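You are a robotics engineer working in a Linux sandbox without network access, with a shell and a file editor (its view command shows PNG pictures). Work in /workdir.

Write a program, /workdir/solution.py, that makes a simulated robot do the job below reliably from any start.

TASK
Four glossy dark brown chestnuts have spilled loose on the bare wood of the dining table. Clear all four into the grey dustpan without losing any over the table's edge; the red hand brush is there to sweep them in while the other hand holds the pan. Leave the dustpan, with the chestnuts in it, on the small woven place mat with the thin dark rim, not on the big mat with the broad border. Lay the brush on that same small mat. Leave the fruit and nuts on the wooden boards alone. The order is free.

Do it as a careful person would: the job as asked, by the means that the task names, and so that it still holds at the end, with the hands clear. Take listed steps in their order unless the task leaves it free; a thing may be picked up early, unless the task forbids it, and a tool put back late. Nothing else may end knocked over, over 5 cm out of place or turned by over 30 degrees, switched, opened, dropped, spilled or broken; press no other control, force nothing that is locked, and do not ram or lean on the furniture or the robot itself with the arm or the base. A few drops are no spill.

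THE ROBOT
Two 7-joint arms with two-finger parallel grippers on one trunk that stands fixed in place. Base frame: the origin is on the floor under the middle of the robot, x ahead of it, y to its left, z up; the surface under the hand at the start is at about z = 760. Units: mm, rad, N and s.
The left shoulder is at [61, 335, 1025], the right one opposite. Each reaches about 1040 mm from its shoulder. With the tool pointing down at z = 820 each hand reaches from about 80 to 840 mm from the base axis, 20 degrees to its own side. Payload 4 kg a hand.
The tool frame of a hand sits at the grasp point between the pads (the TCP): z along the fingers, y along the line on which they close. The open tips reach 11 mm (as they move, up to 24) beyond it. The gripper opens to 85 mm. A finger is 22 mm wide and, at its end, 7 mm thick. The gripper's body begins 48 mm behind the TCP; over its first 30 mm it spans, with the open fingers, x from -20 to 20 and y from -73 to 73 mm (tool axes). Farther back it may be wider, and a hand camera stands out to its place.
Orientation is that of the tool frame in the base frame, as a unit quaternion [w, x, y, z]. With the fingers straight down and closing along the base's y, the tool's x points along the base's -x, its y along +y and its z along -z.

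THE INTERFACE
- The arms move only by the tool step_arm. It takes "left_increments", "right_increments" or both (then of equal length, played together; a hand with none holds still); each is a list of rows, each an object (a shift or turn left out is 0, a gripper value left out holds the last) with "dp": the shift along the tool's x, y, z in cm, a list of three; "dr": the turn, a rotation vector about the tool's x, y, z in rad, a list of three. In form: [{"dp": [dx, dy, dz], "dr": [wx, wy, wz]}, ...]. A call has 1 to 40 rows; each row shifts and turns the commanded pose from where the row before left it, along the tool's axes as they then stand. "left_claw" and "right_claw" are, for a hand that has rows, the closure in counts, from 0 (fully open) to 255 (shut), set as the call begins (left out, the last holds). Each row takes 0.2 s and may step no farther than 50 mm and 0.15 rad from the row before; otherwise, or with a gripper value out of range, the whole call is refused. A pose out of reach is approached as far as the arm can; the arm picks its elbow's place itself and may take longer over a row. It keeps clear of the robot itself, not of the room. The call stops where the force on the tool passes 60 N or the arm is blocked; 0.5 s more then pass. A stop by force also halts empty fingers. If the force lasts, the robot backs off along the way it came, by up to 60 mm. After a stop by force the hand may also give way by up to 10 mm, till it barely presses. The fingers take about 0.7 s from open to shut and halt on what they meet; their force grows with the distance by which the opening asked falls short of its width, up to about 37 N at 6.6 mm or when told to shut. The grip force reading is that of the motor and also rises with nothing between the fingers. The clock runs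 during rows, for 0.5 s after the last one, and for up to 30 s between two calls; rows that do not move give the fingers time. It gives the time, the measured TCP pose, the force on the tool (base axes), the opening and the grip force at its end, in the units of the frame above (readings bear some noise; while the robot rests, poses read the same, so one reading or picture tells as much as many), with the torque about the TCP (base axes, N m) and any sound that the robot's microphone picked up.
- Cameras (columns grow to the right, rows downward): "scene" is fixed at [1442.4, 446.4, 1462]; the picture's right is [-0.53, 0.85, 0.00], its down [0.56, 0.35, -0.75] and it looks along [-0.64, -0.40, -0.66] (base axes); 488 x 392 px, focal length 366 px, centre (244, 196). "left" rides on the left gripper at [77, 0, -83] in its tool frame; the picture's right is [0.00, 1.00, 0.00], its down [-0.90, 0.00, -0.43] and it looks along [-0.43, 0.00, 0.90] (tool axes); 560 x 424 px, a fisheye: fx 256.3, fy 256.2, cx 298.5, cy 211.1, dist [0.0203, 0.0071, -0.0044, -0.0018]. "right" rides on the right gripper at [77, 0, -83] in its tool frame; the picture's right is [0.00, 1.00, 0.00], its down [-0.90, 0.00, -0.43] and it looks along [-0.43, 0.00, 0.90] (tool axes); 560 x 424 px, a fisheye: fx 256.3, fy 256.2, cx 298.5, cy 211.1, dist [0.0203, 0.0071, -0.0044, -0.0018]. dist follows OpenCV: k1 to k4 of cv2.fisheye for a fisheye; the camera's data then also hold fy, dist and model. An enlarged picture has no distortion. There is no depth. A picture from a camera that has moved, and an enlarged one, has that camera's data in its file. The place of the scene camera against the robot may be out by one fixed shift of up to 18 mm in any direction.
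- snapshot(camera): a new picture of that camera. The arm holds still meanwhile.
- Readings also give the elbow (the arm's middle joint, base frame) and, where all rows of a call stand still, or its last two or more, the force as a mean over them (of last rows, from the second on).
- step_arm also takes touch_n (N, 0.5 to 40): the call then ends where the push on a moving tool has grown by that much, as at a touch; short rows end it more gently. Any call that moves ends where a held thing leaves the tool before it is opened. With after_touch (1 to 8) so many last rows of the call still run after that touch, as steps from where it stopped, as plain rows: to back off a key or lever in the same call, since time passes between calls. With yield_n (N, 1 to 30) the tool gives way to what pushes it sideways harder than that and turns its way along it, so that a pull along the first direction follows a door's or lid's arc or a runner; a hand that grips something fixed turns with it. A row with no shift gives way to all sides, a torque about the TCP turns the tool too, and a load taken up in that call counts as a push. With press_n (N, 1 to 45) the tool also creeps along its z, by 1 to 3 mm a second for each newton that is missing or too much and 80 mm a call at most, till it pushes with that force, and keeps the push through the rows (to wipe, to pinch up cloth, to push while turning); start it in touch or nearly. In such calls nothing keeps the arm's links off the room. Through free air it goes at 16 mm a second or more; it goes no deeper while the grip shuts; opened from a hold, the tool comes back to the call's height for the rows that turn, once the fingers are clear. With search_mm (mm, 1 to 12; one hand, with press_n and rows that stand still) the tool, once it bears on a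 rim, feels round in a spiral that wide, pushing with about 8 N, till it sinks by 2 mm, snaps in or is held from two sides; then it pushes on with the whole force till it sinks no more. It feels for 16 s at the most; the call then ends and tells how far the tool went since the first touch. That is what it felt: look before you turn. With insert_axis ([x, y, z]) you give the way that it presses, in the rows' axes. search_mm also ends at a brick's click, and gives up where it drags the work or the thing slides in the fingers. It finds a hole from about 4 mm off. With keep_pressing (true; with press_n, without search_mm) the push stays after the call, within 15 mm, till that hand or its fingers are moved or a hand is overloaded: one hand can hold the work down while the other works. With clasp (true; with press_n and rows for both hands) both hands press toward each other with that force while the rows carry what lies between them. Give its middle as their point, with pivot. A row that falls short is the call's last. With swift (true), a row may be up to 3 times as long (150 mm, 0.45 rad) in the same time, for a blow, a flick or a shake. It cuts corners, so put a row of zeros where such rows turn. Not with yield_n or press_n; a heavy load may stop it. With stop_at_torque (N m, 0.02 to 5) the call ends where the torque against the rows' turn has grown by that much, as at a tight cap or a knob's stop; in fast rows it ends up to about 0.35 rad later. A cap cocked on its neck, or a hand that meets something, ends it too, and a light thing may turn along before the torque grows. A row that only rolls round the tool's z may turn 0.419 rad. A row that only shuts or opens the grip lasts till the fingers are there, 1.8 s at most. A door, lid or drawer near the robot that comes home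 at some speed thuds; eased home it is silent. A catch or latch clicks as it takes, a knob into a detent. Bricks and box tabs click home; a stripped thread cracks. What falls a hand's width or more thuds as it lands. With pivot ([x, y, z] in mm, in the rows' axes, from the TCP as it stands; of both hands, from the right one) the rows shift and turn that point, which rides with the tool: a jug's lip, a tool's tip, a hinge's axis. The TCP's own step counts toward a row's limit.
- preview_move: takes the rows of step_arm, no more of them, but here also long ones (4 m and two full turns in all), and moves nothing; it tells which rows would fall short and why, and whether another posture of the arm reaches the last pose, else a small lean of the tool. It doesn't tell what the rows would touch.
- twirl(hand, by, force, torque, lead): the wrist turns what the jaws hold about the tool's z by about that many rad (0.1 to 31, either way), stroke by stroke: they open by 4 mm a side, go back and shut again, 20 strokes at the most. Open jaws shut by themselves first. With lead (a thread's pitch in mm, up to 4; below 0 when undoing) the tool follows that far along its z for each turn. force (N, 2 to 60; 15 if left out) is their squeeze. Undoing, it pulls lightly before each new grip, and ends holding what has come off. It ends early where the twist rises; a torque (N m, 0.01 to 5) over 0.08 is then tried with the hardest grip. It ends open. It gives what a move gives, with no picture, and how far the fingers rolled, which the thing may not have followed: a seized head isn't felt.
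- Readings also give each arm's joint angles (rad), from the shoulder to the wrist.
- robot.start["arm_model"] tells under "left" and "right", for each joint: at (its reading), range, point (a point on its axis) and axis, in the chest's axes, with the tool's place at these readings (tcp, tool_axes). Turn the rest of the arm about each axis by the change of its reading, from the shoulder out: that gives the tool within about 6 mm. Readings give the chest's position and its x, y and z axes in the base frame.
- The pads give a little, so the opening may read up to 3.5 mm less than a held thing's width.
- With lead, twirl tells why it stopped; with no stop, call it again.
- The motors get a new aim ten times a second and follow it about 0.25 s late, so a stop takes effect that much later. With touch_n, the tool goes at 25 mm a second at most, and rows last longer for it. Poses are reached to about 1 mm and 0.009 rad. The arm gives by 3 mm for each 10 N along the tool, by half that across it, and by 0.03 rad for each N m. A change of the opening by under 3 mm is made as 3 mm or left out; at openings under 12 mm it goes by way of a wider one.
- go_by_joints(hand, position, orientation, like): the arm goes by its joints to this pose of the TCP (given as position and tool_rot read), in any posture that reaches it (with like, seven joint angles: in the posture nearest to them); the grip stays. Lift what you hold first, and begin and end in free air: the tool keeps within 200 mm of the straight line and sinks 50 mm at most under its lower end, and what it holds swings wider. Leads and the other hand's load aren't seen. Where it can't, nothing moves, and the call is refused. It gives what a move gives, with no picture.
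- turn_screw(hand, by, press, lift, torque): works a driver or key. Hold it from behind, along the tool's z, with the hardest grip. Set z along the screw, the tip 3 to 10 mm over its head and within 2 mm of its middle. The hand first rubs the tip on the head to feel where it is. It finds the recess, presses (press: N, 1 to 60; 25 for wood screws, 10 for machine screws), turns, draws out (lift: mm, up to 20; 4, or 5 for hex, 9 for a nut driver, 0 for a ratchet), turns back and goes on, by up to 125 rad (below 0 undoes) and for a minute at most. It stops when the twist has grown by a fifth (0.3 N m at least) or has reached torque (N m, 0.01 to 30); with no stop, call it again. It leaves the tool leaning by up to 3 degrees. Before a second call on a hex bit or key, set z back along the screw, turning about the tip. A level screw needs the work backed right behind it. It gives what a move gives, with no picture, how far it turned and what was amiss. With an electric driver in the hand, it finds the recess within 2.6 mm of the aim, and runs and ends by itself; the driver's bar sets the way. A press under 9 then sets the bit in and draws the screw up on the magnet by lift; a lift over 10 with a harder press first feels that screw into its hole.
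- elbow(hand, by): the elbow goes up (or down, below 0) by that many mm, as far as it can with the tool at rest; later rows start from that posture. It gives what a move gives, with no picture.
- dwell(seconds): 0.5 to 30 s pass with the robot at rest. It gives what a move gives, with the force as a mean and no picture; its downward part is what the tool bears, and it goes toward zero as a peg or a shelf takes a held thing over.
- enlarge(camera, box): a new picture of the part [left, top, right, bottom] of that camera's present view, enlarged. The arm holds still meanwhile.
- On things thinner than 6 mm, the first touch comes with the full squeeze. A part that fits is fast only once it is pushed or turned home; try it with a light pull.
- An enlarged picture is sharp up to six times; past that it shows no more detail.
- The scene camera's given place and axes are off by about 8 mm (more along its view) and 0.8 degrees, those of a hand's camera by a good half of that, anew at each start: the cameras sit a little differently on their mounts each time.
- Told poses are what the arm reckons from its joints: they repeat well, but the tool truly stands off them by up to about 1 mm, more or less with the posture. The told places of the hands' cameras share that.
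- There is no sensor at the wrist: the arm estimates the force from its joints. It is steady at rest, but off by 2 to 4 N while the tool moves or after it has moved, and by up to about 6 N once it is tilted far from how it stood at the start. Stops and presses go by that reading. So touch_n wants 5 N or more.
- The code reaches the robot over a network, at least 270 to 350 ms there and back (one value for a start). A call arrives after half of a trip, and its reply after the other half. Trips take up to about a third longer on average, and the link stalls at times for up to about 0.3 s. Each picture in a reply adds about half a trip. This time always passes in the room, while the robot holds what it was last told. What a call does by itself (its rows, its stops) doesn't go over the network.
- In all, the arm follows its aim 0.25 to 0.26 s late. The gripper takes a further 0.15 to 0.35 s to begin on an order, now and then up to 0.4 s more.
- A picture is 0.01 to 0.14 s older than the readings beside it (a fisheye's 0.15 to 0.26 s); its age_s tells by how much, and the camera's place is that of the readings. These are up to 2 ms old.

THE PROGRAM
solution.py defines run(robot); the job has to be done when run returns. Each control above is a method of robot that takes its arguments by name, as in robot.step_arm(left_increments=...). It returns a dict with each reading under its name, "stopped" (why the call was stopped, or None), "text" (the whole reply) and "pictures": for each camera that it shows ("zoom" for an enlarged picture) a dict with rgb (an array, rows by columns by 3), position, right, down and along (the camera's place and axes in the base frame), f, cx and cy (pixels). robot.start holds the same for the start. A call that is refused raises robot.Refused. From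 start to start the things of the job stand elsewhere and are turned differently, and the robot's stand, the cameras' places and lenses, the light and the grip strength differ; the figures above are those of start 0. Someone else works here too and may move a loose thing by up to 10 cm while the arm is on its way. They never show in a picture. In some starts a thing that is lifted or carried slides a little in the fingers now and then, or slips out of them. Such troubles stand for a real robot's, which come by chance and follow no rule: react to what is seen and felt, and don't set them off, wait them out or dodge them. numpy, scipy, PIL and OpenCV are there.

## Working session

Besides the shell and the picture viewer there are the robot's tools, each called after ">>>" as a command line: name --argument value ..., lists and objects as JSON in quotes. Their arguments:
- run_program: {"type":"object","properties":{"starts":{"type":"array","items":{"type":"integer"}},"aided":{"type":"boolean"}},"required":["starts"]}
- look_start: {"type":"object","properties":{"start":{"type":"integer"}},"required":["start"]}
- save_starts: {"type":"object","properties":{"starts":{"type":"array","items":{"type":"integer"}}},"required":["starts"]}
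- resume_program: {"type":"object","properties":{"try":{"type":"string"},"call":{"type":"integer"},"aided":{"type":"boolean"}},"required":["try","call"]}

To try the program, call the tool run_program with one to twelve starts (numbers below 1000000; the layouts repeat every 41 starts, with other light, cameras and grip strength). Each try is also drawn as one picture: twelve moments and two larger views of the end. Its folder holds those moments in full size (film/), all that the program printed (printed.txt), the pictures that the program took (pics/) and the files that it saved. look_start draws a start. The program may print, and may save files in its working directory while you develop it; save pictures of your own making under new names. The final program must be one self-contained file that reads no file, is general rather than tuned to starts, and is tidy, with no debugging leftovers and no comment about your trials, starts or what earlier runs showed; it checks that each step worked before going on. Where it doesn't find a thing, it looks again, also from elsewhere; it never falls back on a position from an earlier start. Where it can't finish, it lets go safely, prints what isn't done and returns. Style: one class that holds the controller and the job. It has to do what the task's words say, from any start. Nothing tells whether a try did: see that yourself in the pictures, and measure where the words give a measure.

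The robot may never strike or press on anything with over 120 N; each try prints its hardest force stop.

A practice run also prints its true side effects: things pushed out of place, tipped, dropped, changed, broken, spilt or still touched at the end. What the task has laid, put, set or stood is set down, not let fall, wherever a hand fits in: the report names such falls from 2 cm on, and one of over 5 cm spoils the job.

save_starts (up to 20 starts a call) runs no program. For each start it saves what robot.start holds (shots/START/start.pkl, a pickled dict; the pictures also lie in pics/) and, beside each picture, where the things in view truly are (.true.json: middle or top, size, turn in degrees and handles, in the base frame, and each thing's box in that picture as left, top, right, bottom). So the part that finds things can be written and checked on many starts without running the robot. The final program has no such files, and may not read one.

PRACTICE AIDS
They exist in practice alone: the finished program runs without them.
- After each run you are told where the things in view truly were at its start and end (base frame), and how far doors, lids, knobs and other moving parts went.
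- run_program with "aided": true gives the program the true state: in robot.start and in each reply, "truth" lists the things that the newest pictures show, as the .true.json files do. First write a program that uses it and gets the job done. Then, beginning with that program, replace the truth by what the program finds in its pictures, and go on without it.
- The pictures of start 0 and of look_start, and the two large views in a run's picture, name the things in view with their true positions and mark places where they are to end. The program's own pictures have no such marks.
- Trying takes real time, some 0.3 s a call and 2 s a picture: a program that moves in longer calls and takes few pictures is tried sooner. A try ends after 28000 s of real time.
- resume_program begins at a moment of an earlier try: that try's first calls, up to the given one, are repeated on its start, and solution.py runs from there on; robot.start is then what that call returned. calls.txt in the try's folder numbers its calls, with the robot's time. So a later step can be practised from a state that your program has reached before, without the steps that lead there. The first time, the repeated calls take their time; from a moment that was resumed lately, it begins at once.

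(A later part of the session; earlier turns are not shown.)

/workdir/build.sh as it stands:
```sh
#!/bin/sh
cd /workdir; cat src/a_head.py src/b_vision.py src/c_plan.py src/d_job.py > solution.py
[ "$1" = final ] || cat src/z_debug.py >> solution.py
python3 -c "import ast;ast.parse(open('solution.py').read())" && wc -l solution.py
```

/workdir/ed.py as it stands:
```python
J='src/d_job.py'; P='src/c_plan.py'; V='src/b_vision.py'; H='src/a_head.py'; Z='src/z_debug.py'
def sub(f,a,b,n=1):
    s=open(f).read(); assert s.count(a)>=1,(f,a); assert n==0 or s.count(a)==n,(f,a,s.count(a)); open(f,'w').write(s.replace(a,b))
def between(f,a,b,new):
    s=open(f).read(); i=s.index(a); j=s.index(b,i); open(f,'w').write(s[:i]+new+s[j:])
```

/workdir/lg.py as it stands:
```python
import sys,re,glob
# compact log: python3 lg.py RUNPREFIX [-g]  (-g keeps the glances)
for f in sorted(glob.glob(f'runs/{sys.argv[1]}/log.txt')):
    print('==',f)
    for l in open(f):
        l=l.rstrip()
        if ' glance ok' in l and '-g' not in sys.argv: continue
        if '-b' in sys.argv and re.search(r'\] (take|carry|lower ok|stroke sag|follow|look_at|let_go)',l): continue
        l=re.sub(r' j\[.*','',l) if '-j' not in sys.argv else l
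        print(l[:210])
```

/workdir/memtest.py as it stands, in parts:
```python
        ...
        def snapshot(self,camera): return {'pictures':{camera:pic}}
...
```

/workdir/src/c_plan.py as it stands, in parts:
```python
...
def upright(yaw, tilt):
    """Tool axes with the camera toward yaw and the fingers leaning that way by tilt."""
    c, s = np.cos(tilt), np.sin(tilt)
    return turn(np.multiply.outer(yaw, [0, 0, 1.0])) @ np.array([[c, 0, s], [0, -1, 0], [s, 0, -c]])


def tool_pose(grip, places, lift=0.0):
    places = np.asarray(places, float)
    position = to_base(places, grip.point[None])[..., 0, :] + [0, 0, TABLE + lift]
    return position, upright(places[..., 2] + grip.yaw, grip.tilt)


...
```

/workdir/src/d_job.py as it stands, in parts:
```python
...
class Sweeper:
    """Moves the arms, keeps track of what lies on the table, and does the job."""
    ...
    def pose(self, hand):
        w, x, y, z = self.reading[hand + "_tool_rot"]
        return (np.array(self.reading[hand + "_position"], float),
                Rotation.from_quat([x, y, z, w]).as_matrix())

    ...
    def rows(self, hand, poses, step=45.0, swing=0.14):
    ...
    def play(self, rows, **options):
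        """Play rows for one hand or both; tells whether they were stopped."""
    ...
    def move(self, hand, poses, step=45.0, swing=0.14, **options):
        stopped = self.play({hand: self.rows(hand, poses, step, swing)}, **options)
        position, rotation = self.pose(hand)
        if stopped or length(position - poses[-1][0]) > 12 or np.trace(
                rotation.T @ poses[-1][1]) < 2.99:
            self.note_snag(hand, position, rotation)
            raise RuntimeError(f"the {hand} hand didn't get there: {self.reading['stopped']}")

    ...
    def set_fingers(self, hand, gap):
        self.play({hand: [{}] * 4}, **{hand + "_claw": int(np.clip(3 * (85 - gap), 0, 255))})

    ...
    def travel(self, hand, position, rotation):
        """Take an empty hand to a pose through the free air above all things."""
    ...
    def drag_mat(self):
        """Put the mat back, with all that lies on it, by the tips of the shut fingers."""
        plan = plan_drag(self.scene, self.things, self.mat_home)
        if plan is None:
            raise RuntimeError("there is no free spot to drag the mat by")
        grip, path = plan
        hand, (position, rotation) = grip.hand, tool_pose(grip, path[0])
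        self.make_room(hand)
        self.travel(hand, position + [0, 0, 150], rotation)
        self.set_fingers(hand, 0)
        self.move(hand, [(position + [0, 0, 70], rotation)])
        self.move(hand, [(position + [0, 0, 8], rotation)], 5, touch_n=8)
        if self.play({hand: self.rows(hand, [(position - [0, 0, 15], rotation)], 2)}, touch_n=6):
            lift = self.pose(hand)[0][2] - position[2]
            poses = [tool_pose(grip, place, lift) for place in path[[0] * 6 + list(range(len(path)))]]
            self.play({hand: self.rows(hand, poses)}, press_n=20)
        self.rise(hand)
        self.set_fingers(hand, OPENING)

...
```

```bash
cd /workdir; python3 lg.py '024*'; cut -c1-170 runs/024_start1036/moves.txt | grep -v " left 3 \| left 4  .*85\." | sed -n 1,60p
```

```text
== runs/024_start1036/log.txt
[480 c19] survey pan(930,243,-3) brush(671,246,57) nuts  load (71,33) (71,-20) (43,-4) (60,-43) mat(852,292,-3) edge(540,3,0)
[480 c19] follow B.
[496 c20] take brush:l(-46, 0)-0.4(671,246,57)
[520 c31] carry brush (682,290,72)
[523 c33] lower ok sag 0.3
[528 c35] drag_mat (852,292,-3)(864,226,0)
[555 c44] drag_mat done
[555 c44] let_go
[587 c64] survey pan(935,217,-3) brush(692,267,72) nuts  load (71,34) (71,-19) (43,-5) (65,-44) mat(857,264,-3) edge(540,3,0)
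[587 c64] drag_mat (857,264,-3)(864,226,0)
[627 c74] drag_mat done
[627 c74] let_go
[657 c93] survey pan(935,217,-3) brush(691,264,72) nuts  load (71,32) (71,-21) (43,-4) (65,-46) mat(858,264,-3) edge(540,3,0)
[657 c93] drag_mat (858,264,-3)(864,226,0)
[697 c103] drag_mat done
[697 c103] let_go
[727 c123] survey pan(939,202,-2) brush(696,250,73) nuts  load (72,33) (71,-19) (43,-5) (67,-44) mat(862,248,-2) edge(540,3,0)
[727 c123] END real 433s pictures 50 mem 370 go_by_joints 110 snapshot 66 step_arm 217 preview_move 1
5 462.0 r2.9 left 9  [456.6, 0.6, 1118.8] F [-0.2, -0.9, 0.5] [0.23, 0.13, 0.0] 61.6 
8 465.5 r2.6 left 6  [537.0, -205.5, 1119.5] F [-0.5, -0.2, 1.5] [0.25, -0.08, -0.03] 61.6 
11 470.7 r4.2 left 11  [757.6, 155.8, 1120.2] F [-0.5, -0.9, 0.1] [0.1, 0.15, -0.01] 61.6 
14 476.0 r4.6 left 12  [724.0, 616.3, 1119.6] F [-1.6, -2.7, 0.7] [0.6, -0.1, -0.01] 61.6 
17 479.8 r3.1 left 8  [440.3, 690.1, 1119.6] F [-0.2, -1.9, 0.3] [0.35, 0.2, -0.01] 61.6 
23 506.7 r1.9 left 5  [665.1, 243.7, 973.2] F [-0.5, -0.3, 1.2] [0.2, -0.03, -0.24] 61.6 
25 509.0 r2.1 left 4  [641.1, 205.8, 879.9] F [0.3, 0.1, -0.6] [0.21, 0.06, -0.11] 61.6 
26 512.2 r3.7 left 12 8 [642.2, 204.8, 825.0] F [-1.0, -0.2, 0.5] [0.12, -0.23, -0.17] 61.6 
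27 514.9 r4.2 left 5  [642.4, 204.5, 825.3] F [-1.5, 0.0, 0.0] [0.11, -0.35, -0.07] 22.0 
30 517.7 r3.0 left 5  [641.6, 203.9, 853.9] F [-1.1, 0.8, -1.7] [-0.14, -0.07, -0.11] 22.0 
31 519.8 r3.0 left 6  [668.8, 246.6, 832.5] F [-0.7, 1.2, -1.0] [-0.23, -0.1, 0.01] 22.0 
33 523.3 r3.5 left 9 6 [668.7, 247.1, 825.3] F [-1.1, -0.1, -0.6] [0.1, -0.1, -0.28] 22.0 stopped in row 6 (left hand): the force on the too
34 525.8 r3.6 left 5  [668.8, 246.6, 825.3] F [-1.2, -0.2, 1.1] [0.23, -0.14, -0.27] 62.3 
35 528.0 r2.5 left 6  [669.3, 247.0, 1020.1] F [-1.5, -0.2, 1.3] [0.07, -0.37, -0.23] 62.3 
38 538.0 r2.6 left 5  [807.9, 393.7, 940.6] F [-0.1, -1.5, -0.7] [0.26, -0.07, 0.05] 0.0 
40 543.1 r4.3 left 14 8 [808.4, 394.3, 797.6] F [-0.5, -1.8, 0.0] [0.27, -0.27, -0.01] 0.0 
41 545.9 r4.5 left 13 6 [808.0, 394.6, 788.5] F [0.2, -1.1, -0.3] [0.2, 0.15, 0.01] 0.0 stopped in row 10 (left hand): the force on the to
42 550.1 r9.8 left 17  [826.7, 334.5, 788.4] F [-2.9, 7.6, 19.2] [0.23, -0.12, -0.11] 0.0 
43 552.3 r3.5 left 7  [810.5, 329.9, 999.9] F [-1.1, -2.5, -0.1] [0.35, -0.07, 0.06] 0.0 
44 554.6 r2.6 left 5  [810.6, 329.8, 999.8] F [-1.1, -2.5, -0.2] [0.36, -0.09, 0.05] 39.9 
45 556.4 r1.8 left 4  [806.1, 329.6, 1020.6] F [-0.2, -2.5, 1.7] [0.41, 0.07, 0.18] 39.9 
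50 569.3 r4.2 left 9  [456.8, 1.3, 1120.1] F [-0.7, -0.5, 1.4] [0.29, -0.03, 0.0] 39.9 
53 573.3 r3.3 left 6  [535.0, -206.4, 1120.1] F [-0.2, -0.5, 0.9] [0.11, -0.23, -0.17] 39.9 
56 578.3 r4.7 left 11  [755.9, 156.8, 1118.7] F [-1.7, -1.3, 1.0] [0.08, 0.09, 0.17] 39.9 
59 583.0 r3.9 left 12  [721.1, 615.1, 1120.3] F [-2.8, -0.6, -0.3] [0.23, -0.28, -0.08] 39.9 
62 587.3 r3.8 left 8  [441.9, 689.1, 1120.6] F [-1.7, -3.6, 0.1] [0.41, -0.05, -0.03] 39.9 
68 610.6 r3.4 left 5  [808.9, 326.5, 939.2] F [-0.3, -1.6, -0.8] [0.14, -0.18, -0.02] 0.0 
70 616.4 r6.0 left 14 8 [809.3, 326.1, 797.7] F [-0.4, -0.9, 1.0] [0.02, 0.04, -0.02] 0.0 
71 619.0 r4.8 left 13 6 [810.0, 325.9, 788.7] F [-1.3, -0.4, 2.0] [0.13, -0.07, -0.03] 0.0 stopped in row 9 (left hand): the force on the too
72 622.6 r8.8 left 14  [824.4, 292.2, 788.4] F [-0.7, 5.0, 16.7] [0.3, 0.13, 0.09] 0.0 
73 624.9 r3.7 left 7  [798.3, 286.2, 1004.3] F [-0.4, -1.5, 0.5] [0.27, -0.02, -0.11] 0.0 
74 627.3 r2.8 left 5  [798.3, 286.3, 1003.8] F [-0.2, -1.3, 0.3] [0.24, -0.03, -0.12] 39.9 
79 639.4 r3.7 left 9  [458.6, 1.1, 1120.2] F [0.1, -0.8, 0.5] [0.02, 0.17, 0.04] 39.9 
82 642.9 r2.9 left 6  [534.5, -206.5, 1120.8] F [-0.1, -0.2, 0.2] [0.14, -0.1, -0.19] 39.9 
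85 647.9 r4.5 left 11  [757.8, 155.1, 1117.8] F [-0.6, -1.4, -0.2] [0.3, 0.03, 0.07] 39.9 
88 652.4 r4.1 left 12  [721.6, 615.6, 1121.3] F [-0.8, -2.8, -0.4] [0.42, 0.09, 0.11] 39.9 
91 656.8 r3.9 left 8  [441.6, 688.8, 1120.8] F [-0.9, -1.7, -0.5] [0.37, 0.0, 0.1] 39.9 
97 679.3 r4.3 left 5  [794.6, 408.0, 940.2] F [-0.4, -1.7, -0.5] [0.26, 0.05, 0.03] 0.0 
99 684.4 r6.2 left 14 8 [793.9, 406.8, 798.8] F [-1.0, -1.4, 0.1] [0.27, -0.11, 0.0] 0.0 
100 686.9 r4.9 left 13 6 [795.2, 407.1, 788.8] F [-0.1, -1.5, 1.1] [0.24, 0.22, 0.01] 0.0 stopped in row 9 (left hand): the force on the too
101 690.6 r9.7 left 14  [806.0, 378.8, 788.5] F [-2.3, 4.7, 22.1] [0.71, 0.08, -0.01] 0.0 
102 693.6 r5.4 left 7  [800.5, 373.1, 997.9] F [-1.9, -0.7, -0.6] [0.09, -0.11, 0.08] 0.0 
103 696.8 r4.2 left 5  [800.5, 373.4, 999.3] F [-1.9, -0.7, -0.9] [0.18, -0.14, 0.01] 39.9 
104 698.5 r2.4 left 4  [790.4, 373.2, 1019.3] F [-0.7, -2.2, 0.5] [0.37, -0.15, 0.01] 39.9 
109 710.0 r3.3 left 9  [456.1, -0.4, 1118.7] F [0.3, -0.2, 1.2] [0.07, -0.18, -0.26] 39.9 
112 713.4 r2.7 left 6  [535.4, -205.2, 1120.1] F [-0.5, -1.1, 0.0] [0.05, -0.32, -0.03] 39.9 
115 718.4 r4.8 left 11  [758.5, 156.0, 1119.2] F [0.0, -1.5, 1.1] [0.28, 0.11, 0.1] 39.9 
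118 722.9 r5.4 left 12  [723.6, 615.6, 1118.5] F [-0.6, -2.5, -0.3] [0.4, -0.1, 0.14] 39.9 
121 727.3 r4.3 left 8  [441.6, 689.6, 1119.5] F [-1.1, -1.9, -0.1] [0.16, -0.06, 0.09] 39.9 
```

View /workdir/runs/024_start1036/film.png

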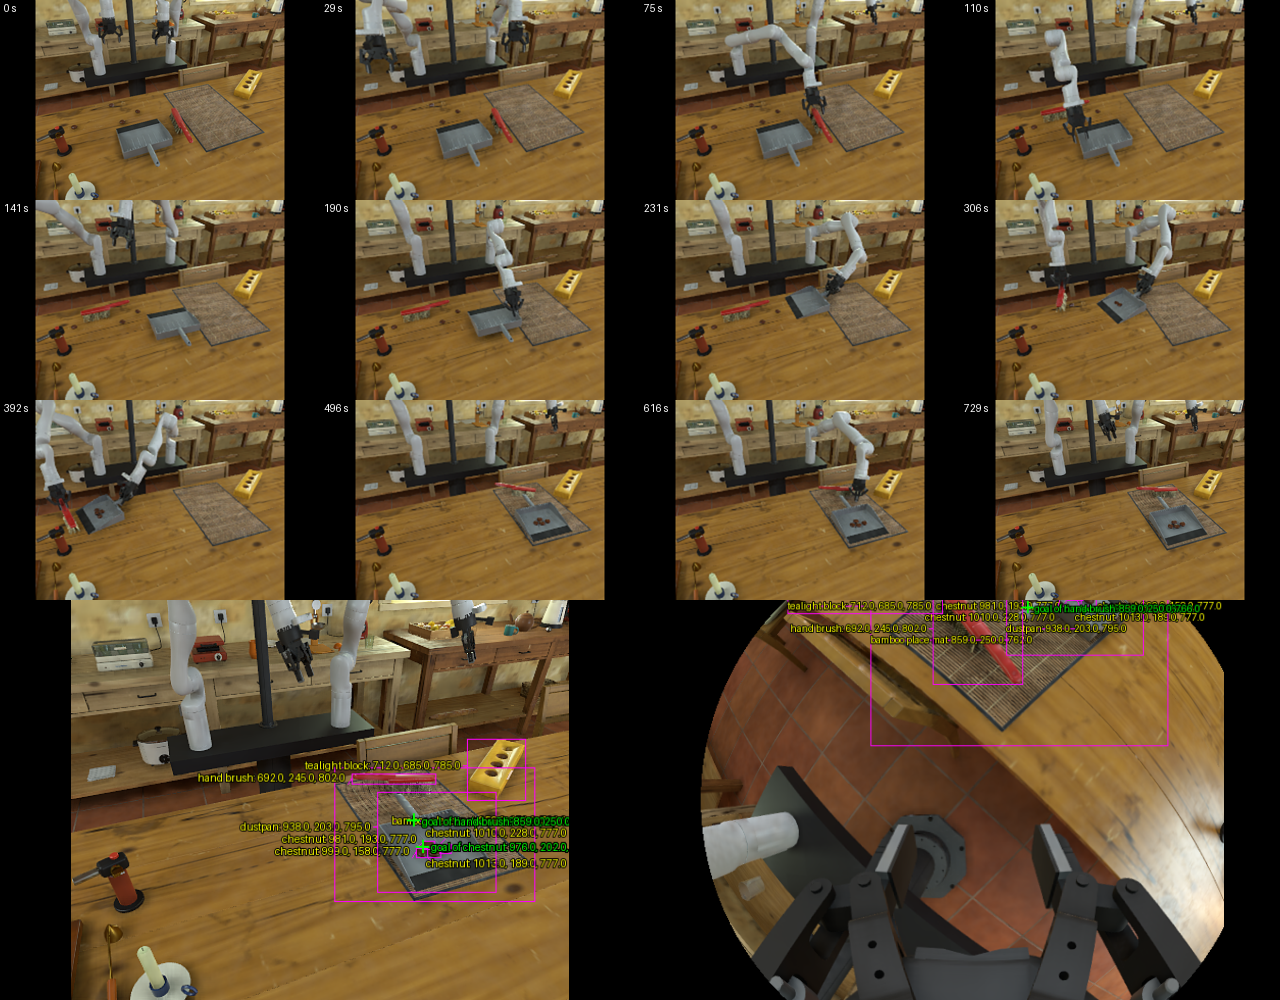

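```bash
cd /workdir; cat > tmp/probe.py <<'EOF'


def run(robot):
    s = Sweeper(robot); hand = "left"
    def mat():
        for c in ("left", "scene"):
            o = robot.snapshot(camera=c)
            m = [(np.round(t["centre"][:2]).tolist(), t["yaw"]) for t in o["truth"] if "centre" in t and t["name"] == "bamboo place mat"]
            if m: return m[0]
    x, y = 790, 420
    print(mat())
    for gap, tilt, yaw, press, dy, step in ((0, 0, 0, 40, -30, 8), (0, 0, 0, 40, 30, 2), (30, 0, 0, 25, -30, 8), (0, 0.3, -np.pi/2, 25, 30, 8), (0, 0.3, -np.pi/2, 25, -30, 8), (0, 0, 0, 12, 30, 8)):
        R = upright(yaw, tilt); p = np.array([x, y, 790.0])
        s.travel(hand, p + [0, 0, 100], R); s.set_fingers(hand, gap)
        s.move(hand, [(p + [0, 0, 8], R)])
        s.play({hand: s.rows(hand, [(p - [0, 0, 20], R)], 2)}, touch_n=6)
        p = s.pose(hand)[0]
        s.play({hand: [{}] * 10 + s.rows(hand, [(p + [0, dy, 0], R)], step)}, press_n=press)
        F = s.reading["left_ft_force"]; q = s.pose(hand)[0]; y += dy
        s.move(hand, [(s.pose(hand)[0] + [0, 0, 80], R)])
        print(gap, tilt, press, dy, step, np.round(q - p), F, mat())
EOF
cat src/a_head.py src/b_vision.py src/c_plan.py src/d_job.py tmp/probe.py > solution.py
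```

```text
(no output)
```

>>> resume_program --try "019_start1036" --call 181 --aided true

```text
start 1036: the program crashed; ended at 472 s after 8 calls; force stops 0; side effects: mat was pushed out of place; picture: runs/025_start1036/film.png
truly, at the start (base frame, mm): chestnut middle [721.0, -180.0, 769.0], turned 45.0 degrees; dustpan top [950.0, -210.0, 765.0], turned 180.0 degrees; chestnut middle [783.0, -287.0, 770.0], turned -99.0 degrees; chestnut middle [599.0, -319.0, 769.0], turned 122.0 degrees; chestnut middle [729.0, -544.0, 769.0], turned 61.0 degrees; dustpan middle [988.0, -210.0, 792.0], turned 180.0 degrees; bamboo place mat middle [860.0, 230.0, 762.0], turned 90.0 degrees; hand brush middle [965.0, -8.0, 799.0], turned 173.0 degrees
truly, at the end (base frame, mm): chestnut middle [989.0, 199.0, 777.0], turned 163.0 degrees; dustpan top [967.0, 243.0, 768.0], turned -3.0 degrees; chestnut middle [972.0, 235.0, 777.0], turned -78.0 degrees; chestnut middle [1004.0, 230.0, 777.0], turned -114.0 degrees; chestnut middle [1001.0, 269.0, 777.0], turned 134.0 degrees; dustpan middle [929.0, 244.0, 795.0], turned -3.0 degrees; bamboo place mat middle [851.0, 294.0, 762.0], turned 87.0 degrees; hand brush middle [668.0, 242.0, 802.0], turned 56.0 degrees; tealight block middle [712.0, 685.0, 785.0], turned -57.0 degrees; seat cushion middle [755.0, 440.0, 476.0]; dining chair middle [701.0, 440.0, 430.0], turned 90.0 degrees
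([850.0, 295.0], 87.0)
Traceback (most recent call last):
  File "solution.py", line 1699, in run
    s.move(hand, [(s.pose(hand)[0] + [0, 0, 80], R)])
    ~~~~~~^^^^^^^^^^^^^^^^^^^^^^^^^^^^^^^^^^^^^^^^^^^
  File "solution.py", line 1287, in move
    raise RuntimeError(f"the {hand} hand didn't get there: {self.reading['stopped']}")
RuntimeError: the left hand didn't get there: None
```

```bash
cd /workdir; sed -i 's/s.move(hand, \[(s.pose(hand)\[0\] + \[0, 0, 80\], R)\])/s.rise(hand)/' tmp/probe.py; cat src/a_head.py src/b_vision.py src/c_plan.py src/d_job.py tmp/probe.py > solution.py
```

```text
(no output)
```

>>> resume_program --try "019_start1036" --call 181 --aided true

```text
start 1036: the program crashed; ended at 527 s after 31 calls; force stops 0; side effects: mat was pushed out of place; picture: runs/026_start1036/film.png
truly, at the start (base frame, mm): chestnut middle [721.0, -180.0, 769.0], turned 45.0 degrees; dustpan top [950.0, -210.0, 765.0], turned 180.0 degrees; chestnut middle [783.0, -287.0, 770.0], turned -99.0 degrees; chestnut middle [599.0, -319.0, 769.0], turned 122.0 degrees; chestnut middle [729.0, -544.0, 769.0], turned 61.0 degrees; dustpan middle [988.0, -210.0, 792.0], turned 180.0 degrees; bamboo place mat middle [860.0, 230.0, 762.0], turned 90.0 degrees; hand brush middle [965.0, -8.0, 799.0], turned 173.0 degrees
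truly, at the end (base frame, mm): chestnut middle [982.0, 203.0, 777.0], turned 162.0 degrees; dustpan top [958.0, 246.0, 768.0], turned -2.0 degrees; chestnut middle [964.0, 238.0, 777.0], turned -68.0 degrees; chestnut middle [996.0, 233.0, 777.0], turned -110.0 degrees; chestnut middle [992.0, 273.0, 777.0], turned 136.0 degrees; dustpan middle [921.0, 247.0, 795.0], turned -2.0 degrees; bamboo place mat middle [841.0, 293.0, 762.0], turned 88.0 degrees; hand brush middle [660.0, 238.0, 802.0], turned 58.0 degrees; tealight block middle [712.0, 685.0, 785.0], turned -56.0 degrees; dining chair middle [701.0, 440.0, 430.0], turned 90.0 degrees
([850.0, 295.0], 87.0)
0 0 40 -30 8 [  5. -15.  -9.] [-2.6, 13.2, 37.7] ([844.0, 272.0], 88.0)
0 0 40 30 2 [ 3. 46.  0.] [-1.9, -2.3, 2.1] ([843.0, 306.0], 87.0)
30 0 25 -30 8 [  4. -24.  -1.] [-0.6, 3.9, 23.9] ([841.0, 293.0], 88.0)
Traceback (most recent call last):
  File "solution.py", line 1694, in run
    s.move(hand, [(p + [0, 0, 8], R)])
    ~~~~~~^^^^^^^^^^^^^^^^^^^^^^^^^^^^
  File "solution.py", line 1287, in move
    raise RuntimeError(f"the {hand} hand didn't get there: {self.reading['stopped']}")
RuntimeError: the left hand didn't get there: None
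```

```bash
cd /workdir; cat > tmp/x.py <<'EOF'
from ed import *
sub(J,'''            poses = [tool_pose(grip, place, lift) for place in path[[0] * 6 + list(range(len(path)))]]
            self.play({hand: self.rows(hand, poses)}, press_n=20)
''','''            rows = self.rows(hand, [tool_pose(grip, place, lift) for place in path])
            self.play({hand: [{}] * 10 + rows}, press_n=35)
''')
EOF
python3 - < tmp/x.py; ./build.sh; sed -n 1,200p simjob.py | cut -c1-220 | head -70
```

```text
1757 solution.py
from pllib import *
import argparse
ap=argparse.ArgumentParser(); ap.add_argument('s',nargs='*',type=int); ap.add_argument('-v',action='store_true'); ap.add_argument('-p',type=int,default=0); ap.add_argument('-l',type=int,default=0)
A=ap.parse_args()
def short(legs): return ''.join((l.grip.name[0].upper() if l.grip.hand=='left' else l.grip.name[0])+('.' if l.leave else '') for l in legs)
def drawlegs(sc,T,legs,way=None):
    im=canvas(sc)
    for n in T: thing(im,n,T[n].place,(0,0,0),2)
    for l in legs:
        for p in trace(l.path,60.): thing(im,l.grip.name,p,(255,150,150) if l.grip.name=='pan' else (150,150,255),1)
        thing(im,l.grip.name,l.path[-1],(255,0,0) if l.grip.name=='pan' else (0,0,255),2,l.grip)
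    if way is not None: thing(im,'brush',way.stroke[-1],(0,200,255),2,way.grip)
    cv2.putText(im,short(legs),(10,30),0,1,(0,0,0),2)
    return im
def perturb(sc,T,rng):
    for _ in range(200):
        k=rng.integers(0,4); d=heading(rng.uniform(0,6.3))*rng.uniform(50,100)
        if k<2:
            n=('pan','brush')[k]; p=T[n].place+[*d,rng.uniform(-.4,.4)]; sp=make_space(sc,balls_of(T[OTHER[n]]))
            if min(thing_room(sp,n,p)[0],rest_room(sp,n,p))>0: T[n].place=p; return n
        else:
            i=rng.integers(0,4); p=sc.nuts[i]+d; sp=make_space(sc,np.concatenate([balls_of(t) for t in T.values()]))
            if on_table(sp,p)>28 and sample(sp.flats,p,COARSE).min()>15: sc.nuts[i]=p; return 'nut'
for s in A.s or range(41):
    sc,T=scene_of(s); o=f'{s:2d} '; t0=time.time(); ims=[]
    if A.p: o+=perturb(sc,T,np.random.default_rng(A.p*100+s))+' '
    if A.l: T['brush'].look='brush, bristles '+('left' if A.l>0 else 'right')
    for it in range(12):
        if not len(sc.nuts): break
        r=plan_sweep(sc,T)
        if r is None: o+='FAIL'; ims.append(drawlegs(sc,T,[])); break
        way,legs=r; ims.append(drawlegs(sc,T,legs,way)); T=after(T,legs)
        o+=f"{short(legs)}[{'S' if way.inside else 'g'}{way.taken.sum()} {way.cost:.0f}] "
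        d=way.stroke[-1,:2]-way.stroke[0,:2]; d/=length(d); face=BODIES[T['brush'].look].face
        if way.inside:
            T['pan'].load=np.concatenate([T['pan'].load,[(60,y) for y in to_local(way.pan,sc.nuts[way.taken])[:,1]]]); sc.nuts=sc.nuts[~way.taken]
            T['brush'].place=way.stroke[-1]-[*(d*(PAN_LIP+25-DEEP)),0]
        else:
            for i in np.flatnonzero(way.taken): sc.nuts[i]+=d*((way.stroke[-1,:2]-sc.nuts[i])@d+face+13)
            T['brush'].place=way.stroke[-1]-[*(d*30),0]
    else: o+='LOOP'
    if not len(sc.nuts):
        legs=plan_tidy(sc,T)
        if legs is None: o+='TIDYFAIL'; ims.append(drawlegs(sc,T,[]))
        else:
            ims.append(drawlegs(sc,T,legs)); T=after(T,legs); o+='| '+short(legs)+' m'+' '.join(f'{mat_margin(sc,t.look,t.place):.0f}' for t in T.values())
    print(o,f'{time.time()-t0:.0f}s',flush=True)
    if A.v: montage(ims,3,f'tmp/p{s}.png',0.55)
```

```bash
cd /workdir; (OMP_NUM_THREADS=1 python3 simjob.py $(seq 0 20) > tmp/s1.txt 2>&1 &  OMP_NUM_THREADS=1 python3 simjob.py $(seq 21 40) > tmp/s2.txt 2>&1; wait); cat tmp/s1.txt tmp/s2.txt | cut -c1-170
```

```text
 0 p.Pb.b[S2 590] Pb[S2 857] | P.b. m52 38 19s
 1 b.p.Pb[S1 689] bP[S1 558] bP[S2 299] | P.b. m42 16 32s
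 2 bb.p.Pb[S3 420] bP[S1 556] | P.b. m32 40 26s
 3 b.p.Pb[S1 842] Pb[g1 838] b[S1 199] b[g1 698] b[S1 164] bP[g1 858] b[S1 158] | P.b. m52 38 30s
 4 B.p.Pb[g1 1067] b[S1 207] b[g1 763] Pb[S1 640] bP[S1 531] Pb[g1 915] b[S1 170] | P.b. m52 28 33s
 5 b.p.Pb[S2 335] b[S1 212] bP[S1 566] | P.b. m34 36 30s
 6 b.p.Pb[S3 253] bP[S1 501] | P.b. m42 38 25s
 7 b.p.Pb[S1 784] b[g1 528] b[S1 147] bP[S1 696] Pb[g1 1010] b[S1 129] | P.b. m44 40 32s
 8 b.p.Pb[S1 628] b[S1 259] bP[S1 461] b[g1 816] b[S1 173] | P.b. m34 30 26s
 9 b.p.Pb.b[S1 708] bP[S2 353] b[g1 603] b[S1 138] | P.b. m32 36 27s
10 b.p.Pb[S2 633] bP[S1 537] Pb[S1 661] | P.b. m44 30 29s
11 B.p.Pb.b[S2 394] bP[S1 575] bP[S1 607] | P.b. m32 40 31s
12 bP.P[S1 636] b[S1 396] bP[S1 484] bP[g1 1358] b[S1 320] | P.b. m44 36 23s
13 b.p.Pb[S2 489] b[S1 402] Pb[S1 444] | P.b. m34 40 22s
14 b.p.Pb[S2 808] bP[S1 521] b[g1 574] b[S1 177] | P.b. m42 16 24s
15 bb.p.Pb[S2 458] b[S1 340] bP[S1 510] | P.b. m42 38 24s
16 b.p.Pb[S2 474] b[S2 15] | P.b. m42 38 27s
17 b.p.Pb[S1 825] b[g1 537] b[S1 194] b[g1 629] b[S1 190] FAIL 21s
18 b.p.Pb[S1 676] bP[S1 708] Pb[S1 822] b[S1 793] | P.b. m42 28 33s
19 b.Bp.p[g2 1710] Bp[S2 157] B.p.Pb[S1 1770] Pb[g1 1671] Pb[g1 1065] b[S1 151] | Pb.P. m33 36 35s
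20 b.p.Pb[S2 446] bP[S2 334] | P.b. m42 38 26s
21 B.p.Pb[S1 805] bP[S3 325] | P.b. m42 36 23s
22 bP.P[S1 733] bP[S1 485] Pb[g1 1256] Pb[g1 987] b[S1 229] b.b[g1 1717] bP[S1 532] | P.b.B. m43 38 30s
23 b.p.Pb[S1 815] bP[S1 810] bP[S2 274] | P.b. m34 30 35s
24 b.p.Pb[g1 1420] b[S1 464] b[g1 1384] Pb[g1 1142] Pb[S1 628] b[g1 647] b[S1 273] b[g1 1225] bP[S1 624] | P.b. m33 36 32s
25 B.bb.p.Pb[S2 508] b[S1 379] bP[S1 511] | P.b. m42 44 24s
26 b.bb.p.Pb[S1 676] Pb[g1 940] b[S1 174] Pb[g1 836] b[S1 122] Pb[g1 1013] b[S1 247] | P.b. m36 34 39s
27 b.p.Pb.b[S2 398] b[S1 278] b[g1 780] b[S1 111] | P.b. m42 30 22s
28 bb.p.Pb[g1 941] b[S3 -174] Pb[g1 1028] b[S1 184] | P.b. m52 38 26s
29 bP.P[S1 609] bP[S1 505] b[g2 688] b[S2 -164] | P.b. m52 36 21s
30 b.p.Pb[S2 475] bP[S1 509] Pb[g1 846] b[S1 174] | P.b. m36 30 34s
31 b.p.Pb[S3 514] bP[S1 466] | P.b. m36 36 24s
32 b.bb.p.Pb[S3 313] Pb[g1 881] b[S1 156] | P.b. m44 30 22s
33 B.p.Pb[g1 919] b[S1 153] b[g2 543] b[S2 -147] Pb[g1 917] b[S1 194] | P.b. m36 36 21s
34 bb.p.Pb[S2 391] bP[S1 508] Pb[S1 943] | P.b. m42 34 27s
35 b.p.Pb[S2 718] bP[S1 534] bP[S1 514] | P.b. m34 30 27s
36 b.p.Pb[S3 417] bP[S1 524] | P.b. m44 20 16s
37 b.p.Pb[S2 698] Pb[S1 449] b[S1 233] | P.b. m36 46 24s
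38 b.bP.P.P[S1 649] Pb[g2 1025] b[S2 -124] b[g1 596] b[S1 175] | P.b. m36 44 30s
39 b.p.Pb[S2 577] bP[S1 437] bP[g1 1282] b[S1 250] | P.b. m42 38 29s
40 bb.p.Pb[S1 624] bP[S1 504] bP[S1 749] Pb[g1 919] b[S1 153] | P.b. m42 30 37s
```

```bash
cd /workdir; ./build.sh; rm -rf src_v27; cp -r src src_v27; free -m | head -2; df -h . | tail -1
```

```text
1757 solution.py
               total        used        free      shared  buff/cache   available
Mem:            3984         327        3726          13         108        3656
/dev/vda        252G  3.5G   78G   5% /
```

>>> run_program --starts '[4102,4105,4109,4114,4118,4123,4138,4140]' --aided false

```text
start 4102: the program ran to its end; ended at 391 s after 173 calls; force stops 0; side effects: none; picture: runs/027_start4102/film.png
truly, at the start (base frame, mm): chestnut middle [548.0, -110.0, 769.0], turned 146.0 degrees; dustpan top [915.0, -206.0, 765.0], turned 11.0 degrees; chestnut middle [568.0, -314.0, 770.0], turned 13.0 degrees; chestnut middle [574.0, -258.0, 769.0], turned -44.0 degrees; chestnut middle [571.0, -448.0, 769.0], turned -131.0 degrees; dustpan middle [878.0, -213.0, 792.0], turned 11.0 degrees; bamboo place mat middle [810.0, 280.0, 762.0], turned 90.0 degrees; hand brush middle [655.0, 19.0, 799.0], turned 2.0 degrees
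truly, at the end (base frame, mm): chestnut middle [965.0, 281.0, 777.0], turned -114.0 degrees; dustpan top [920.0, 288.0, 768.0], turned 0.0 degrees; chestnut middle [935.0, 263.0, 777.0], turned 160.0 degrees; chestnut middle [952.0, 234.0, 777.0], turned 119.0 degrees; chestnut middle [939.0, 305.0, 777.0], turned -55.0 degrees; dustpan middle [883.0, 288.0, 795.0], turned 0.0 degrees; bamboo place mat middle [810.0, 280.0, 762.0], turned 90.0 degrees; hand brush middle [624.0, 261.0, 802.0], turned 75.0 degrees; tealight block middle [662.0, 735.0, 785.0], turned -57.0 degrees
truly, parts that move: torch spark button slides from 0 (shut) to 4 (open) mm: -0 at the start, -0 to -0 on the way, -0 at the end; torch gas valve turns from 0 (shut) to 90 (open) degrees: 0 at the start, 0 to 0 on the way, 0 at the end
Done: the pan with the chestnuts and the brush are on the small mat.

start 4105: the program ran to its end; ended at 377 s after 158 calls; force stops 0; side effects: none; picture: runs/027_start4105/film.png
truly, at the start (base frame, mm): chestnut middle [726.0, -152.0, 769.0], turned -86.0 degrees; dustpan top [900.0, -210.0, 765.0], turned 180.0 degrees; chestnut middle [727.0, -200.0, 770.0], turned 91.0 degrees; chestnut middle [549.0, -160.0, 769.0], turned -92.0 degrees; chestnut middle [703.0, -299.0, 769.0], turned -68.0 degrees; dustpan middle [938.0, -210.0, 792.0], turned 180.0 degrees; bamboo place mat middle [810.0, 230.0, 762.0], turned 90.0 degrees; hand brush middle [878.0, -30.0, 799.0], turned 176.0 degrees; torch spark button middle [827.0, -582.0, 908.0], slid to -0.0 (shut 0.0, open 4.0); torch gas valve middle [855.0, -581.0, 887.0], turned to 0.0 degrees (shut 0.0, open 90.0); cook's torch middle [838.0, -612.0, 832.0], turned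 20.0 degrees
truly, at the end (base frame, mm): chestnut middle [911.0, 224.0, 777.0], turned -22.0 degrees; dustpan top [899.0, 216.0, 768.0], turned 0.0 degrees; chestnut middle [931.0, 249.0, 777.0], turned 118.0 degrees; chestnut middle [934.0, 203.0, 777.0], turned -22.0 degrees; chestnut middle [916.0, 178.0, 777.0], turned 28.0 degrees; dustpan middle [861.0, 216.0, 795.0], turned 0.0 degrees; bamboo place mat middle [810.0, 230.0, 762.0], turned 90.0 degrees; hand brush middle [651.0, 213.0, 802.0], turned 75.0 degrees; tealight block middle [662.0, 685.0, 785.0], turned -57.0 degrees
truly, parts that move: torch spark button slides from 0 (shut) to 4 (open) mm: -0 at the start, -0 to -0 on the way, -0 at the end; torch gas valve turns from 0 (shut) to 90 (open) degrees: 0 at the start, 0 to 0 on the way, 0 at the end
Looking again, as the brush has slid in the fingers or stands on something.
Done: the pan with the chestnuts and the brush are on the small mat.

start 4109: the program ran to its end; ended at 424 s after 174 calls; force stops 0; side effects: none; picture: runs/027_start4109/film.png
truly, at the start (base frame, mm): chestnut middle [585.0, -229.0, 769.0], turned -121.0 degrees; dustpan top [975.0, -185.0, 765.0], turned -179.0 degrees; chestnut middle [717.0, -136.0, 770.0], turned -100.0 degrees; chestnut middle [547.0, -381.0, 769.0], turned 78.0 degrees; chestnut middle [577.0, -512.0, 769.0], turned 54.0 degrees; dustpan middle [1013.0, -184.0, 792.0], turned -179.0 degrees; bamboo place mat middle [810.0, 230.0, 762.0], turned 90.0 degrees; hand brush middle [687.0, -3.0, 799.0], turned -178.0 degrees
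truly, at the end (base frame, mm): chestnut middle [908.0, 202.0, 776.0], turned -58.0 degrees; dustpan top [908.0, 207.0, 768.0], turned 0.0 degrees; chestnut middle [885.0, 224.0, 777.0], turned -60.0 degrees; chestnut middle [936.0, 188.0, 777.0], turned -99.0 degrees; chestnut middle [942.0, 220.0, 777.0], turned 156.0 degrees; dustpan middle [870.0, 207.0, 795.0], turned 0.0 degrees; bamboo place mat middle [810.0, 230.0, 762.0], turned 90.0 degrees; hand brush middle [608.0, 220.0, 802.0], turned 90.0 degrees; tealight block middle [662.0, 685.0, 785.0], turned -57.0 degrees
truly, parts that move: torch spark button slides from 0 (shut) to 4 (open) mm: -0 at the start, -0 to -0 on the way, -0 at the end; torch gas valve turns from 0 (shut) to 90 (open) degrees: 0 at the start, 0 to 0 on the way, 0 at the end
Done: the pan with the chestnuts and the brush are on the small mat.

start 4114: the program ran to its end; ended at 403 s after 171 calls; force stops 0; side effects: none; picture: runs/027_start4114/film.png
truly, at the start (base frame, mm): chestnut middle [550.0, -330.0, 769.0], turned 24.0 degrees; dustpan top [955.0, -198.0, 765.0], turned 166.0 degrees; chestnut middle [546.0, -221.0, 770.0], turned -48.0 degrees; chestnut middle [636.0, -495.0, 769.0], turned -149.0 degrees; chestnut middle [655.0, -287.0, 769.0], turned 94.0 degrees; dustpan middle [992.0, -207.0, 792.0], turned 166.0 degrees; bamboo place mat middle [810.0, 230.0, 762.0], turned 90.0 degrees; hand brush middle [725.0, -144.0, 799.0], turned 91.0 degrees; torch spark button middle [827.0, -582.0, 908.0], slid to -0.0 (shut 0.0, open 4.0); torch gas valve middle [855.0, -581.0, 887.0], turned to 0.0 degrees (shut 0.0, open 90.0)
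truly, at the end (base frame, mm): chestnut middle [902.0, 254.0, 776.0], turned 46.0 degrees; dustpan top [895.0, 206.0, 768.0], turned 0.0 degrees; chestnut middle [897.0, 203.0, 777.0], turned 118.0 degrees; chestnut middle [930.0, 192.0, 777.0], turned -154.0 degrees; chestnut middle [921.0, 231.0, 777.0], turned -174.0 degrees; dustpan middle [857.0, 206.0, 795.0], turned 0.0 degrees; bamboo place mat middle [810.0, 230.0, 762.0], turned 90.0 degrees; hand brush middle [586.0, 200.0, 802.0], turned 91.0 degrees; tealight block middle [662.0, 685.0, 785.0], turned -57.0 degrees
truly, parts that move: torch spark button slides from 0 (shut) to 4 (open) mm: -0 at the start, -0 to -0 on the way, -0 at the end; torch gas valve turns from 0 (shut) to 90 (open) degrees: 0 at the start, 0 to 0 on the way, 0 at the end
Done: the pan with the chestnuts and the brush are on the small mat.

start 4118: the program ran to its end; ended at 427 s after 191 calls; force stops 0; side effects: none; picture: runs/027_start4118/film.png
truly, at the start (base frame, mm): chestnut middle [675.0, -149.0, 769.0], turned 153.0 degrees; dustpan top [942.0, -246.0, 765.0], turned -179.0 degrees; chestnut middle [513.0, -245.0, 770.0], turned 46.0 degrees; chestnut middle [530.0, -116.0, 769.0], turned -92.0 degrees; chestnut middle [584.0, -267.0, 769.0], turned 118.0 degrees; dustpan middle [980.0, -245.0, 792.0], turned -179.0 degrees; bamboo place mat middle [810.0, 230.0, 762.0], turned 90.0 degrees; hand brush middle [672.0, 1.0, 799.0], turned -172.0 degrees
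truly, at the end (base frame, mm): chestnut middle [922.0, 222.0, 777.0], turned -157.0 degrees; dustpan top [888.0, 206.0, 768.0], turned 0.0 degrees; chestnut middle [916.0, 191.0, 777.0], turned 33.0 degrees; chestnut middle [927.0, 162.0, 777.0], turned -17.0 degrees; chestnut middle [908.0, 138.0, 777.0], turned -100.0 degrees; dustpan middle [850.0, 206.0, 795.0], turned 0.0 degrees; bamboo place mat middle [810.0, 230.0, 762.0], turned 90.0 degrees; hand brush middle [608.0, 221.0, 802.0], turned 90.0 degrees; tealight block middle [662.0, 685.0, 785.0], turned -57.0 degrees
truly, parts that move: torch spark button slides from 0 (shut) to 4 (open) mm: -0 at the start, -0 to -0 on the way, -0 at the end; torch gas valve turns from 0 (shut) to 90 (open) degrees: 0 at the start, 0 to 0 on the way, 0 at the end
Done: the pan with the chestnuts and the brush are on the small mat.

start 4123: the program ran to its end; ended at 432 s after 184 calls; force stops 0; side effects: none; picture: runs/027_start4123/film.png
truly, at the start (base frame, mm): chestnut middle [641.0, -330.0, 769.0], turned -149.0 degrees; dustpan top [912.0, -293.0, 765.0], turned 91.0 degrees; chestnut middle [615.0, -92.0, 770.0], turned 156.0 degrees; chestnut middle [681.0, -239.0, 769.0], turned 66.0 degrees; chestnut middle [716.0, -100.0, 769.0], turned -42.0 degrees; dustpan middle [913.0, -331.0, 792.0], turned 91.0 degrees; bamboo place mat middle [860.0, 230.0, 762.0], turned 90.0 degrees; hand brush middle [821.0, -20.0, 799.0], turned -180.0 degrees
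truly, at the end (base frame, mm): chestnut middle [966.0, 179.0, 777.0], turned -64.0 degrees; dustpan top [932.0, 210.0, 768.0], turned 0.0 degrees; chestnut middle [932.0, 184.0, 777.0], turned -104.0 degrees; chestnut middle [956.0, 221.0, 777.0], turned 166.0 degrees; chestnut middle [903.0, 182.0, 776.0], turned 78.0 degrees; dustpan middle [894.0, 210.0, 795.0], turned 0.0 degrees; bamboo place mat middle [860.0, 230.0, 762.0], turned 90.0 degrees; hand brush middle [639.0, 213.0, 802.0], turned 90.0 degrees; tealight block middle [712.0, 685.0, 785.0], turned -57.0 degrees
truly, parts that move: torch spark button slides from 0 (shut) to 4 (open) mm: -0 at the start, -0 to -0 on the way, -0 at the end; torch gas valve turns from 0 (shut) to 90 (open) degrees: 0 at the start, 0 to 0 on the way, 0 at the end
Looking again, as it found no way there; nothing moved.
Done: the pan with the chestnuts and the brush are on the small mat.

start 4138: the program ran to its end; ended at 569 s after 252 calls; force stops 0; side effects: none; picture: runs/027_start4138/film.png
truly, at the start (base frame, mm): chestnut middle [616.0, -129.0, 769.0], turned -168.0 degrees; dustpan top [900.0, -210.0, 765.0], turned 180.0 degrees; chestnut middle [516.0, -170.0, 770.0], turned 126.0 degrees; chestnut middle [648.0, -471.0, 769.0], turned 28.0 degrees; chestnut middle [512.0, -418.0, 769.0], turned 16.0 degrees; dustpan middle [938.0, -210.0, 792.0], turned 180.0 degrees; bamboo place mat middle [810.0, 230.0, 762.0], turned 90.0 degrees; hand brush middle [798.0, -21.0, 799.0], turned 177.0 degrees; torch spark button middle [827.0, -582.0, 908.0], slid to -0.0 (shut 0.0, open 4.0); torch gas valve middle [855.0, -581.0, 887.0], turned to 0.0 degrees (shut 0.0, open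 90.0); cook's torch middle [838.0, -612.0, 832.0], turned 20.0 degrees
truly, at the end (base frame, mm): chestnut middle [916.0, 185.0, 781.0], turned -90.0 degrees; dustpan top [909.0, 214.0, 768.0], turned 0.0 degrees; chestnut middle [945.0, 185.0, 777.0], turned -154.0 degrees; chestnut middle [879.0, 165.0, 778.0], turned 164.0 degrees; chestnut middle [893.0, 188.0, 776.0], turned 116.0 degrees; dustpan middle [871.0, 214.0, 795.0], turned 0.0 degrees; bamboo place mat middle [810.0, 230.0, 762.0], turned 90.0 degrees; hand brush middle [611.0, 237.0, 802.0], turned 90.0 degrees; tealight block middle [662.0, 685.0, 785.0], turned -57.0 degrees
truly, parts that move: torch spark button slides from 0 (shut) to 4 (open) mm: -0 at the start, -0 to -0 on the way, -0 at the end; torch gas valve turns from 0 (shut) to 90 (open) degrees: 0 at the start, 0 to 0 on the way, 0 at the end
Looking again, as the brush didn't move what looks like a chestnut.
Done: the pan with the chestnuts and the brush are on the small mat.

start 4140: the program ran to its end; ended at 1781 s after 783 calls; force stops 0; side effects: none; picture: runs/027_start4140/film.png
truly, at the start (base frame, mm): chestnut middle [642.0, -216.0, 769.0], turned 126.0 degrees; dustpan top [1007.0, -61.0, 765.0], turned -176.0 degrees; chestnut middle [527.0, -290.0, 770.0], turned 143.0 degrees; chestnut middle [760.0, -324.0, 769.0], turned 121.0 degrees; chestnut middle [659.0, -536.0, 769.0], turned 98.0 degrees; dustpan middle [1045.0, -58.0, 792.0], turned -176.0 degrees; bamboo place mat middle [810.0, 280.0, 762.0], turned 90.0 degrees; hand brush middle [603.0, -15.0, 799.0], turned -5.0 degrees
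truly, at the end (base frame, mm): chestnut middle [731.0, 282.0, 776.0], turned -95.0 degrees; dustpan top [729.0, 273.0, 768.0], turned 45.0 degrees; chestnut middle [747.0, 254.0, 777.0], turned -113.0 degrees; chestnut middle [714.0, 258.0, 776.0], turned -51.0 degrees; chestnut middle [766.0, 282.0, 777.0], turned 67.0 degrees; dustpan middle [702.0, 246.0, 795.0], turned 45.0 degrees; bamboo place mat middle [810.0, 280.0, 762.0], turned 90.0 degrees; hand brush middle [917.0, 377.0, 781.0], turned -15.0 degrees; tealight block middle [662.0, 735.0, 785.0], turned -57.0 degrees
truly, parts that move: torch spark button slides from 0 (shut) to 4 (open) mm: -0 at the start, -0 to -0 on the way, -0 at the end; torch gas valve turns from 0 (shut) to 90 (open) degrees: 0 at the start, 0 to 0 on the way, 0 at the end
Looking again, as the pan has slid in the fingers or stands on something.
Looking again, as the brush has slid in the fingers or stands on something.
Looking again, as the pan has slid in the fingers or stands on something.
Looking again, as the fingers missed the brush.
Looking again, as a chestnut isn't where it was.
Looking again, as the fingers missed the brush.
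Looking again, as the fingers missed the brush.
Looking again, as the pan has shifted in the fingers.
Looking again, as the brush has slid in the fingers or stands on something.
Done: the pan with the chestnuts and the brush are on the small mat.
```

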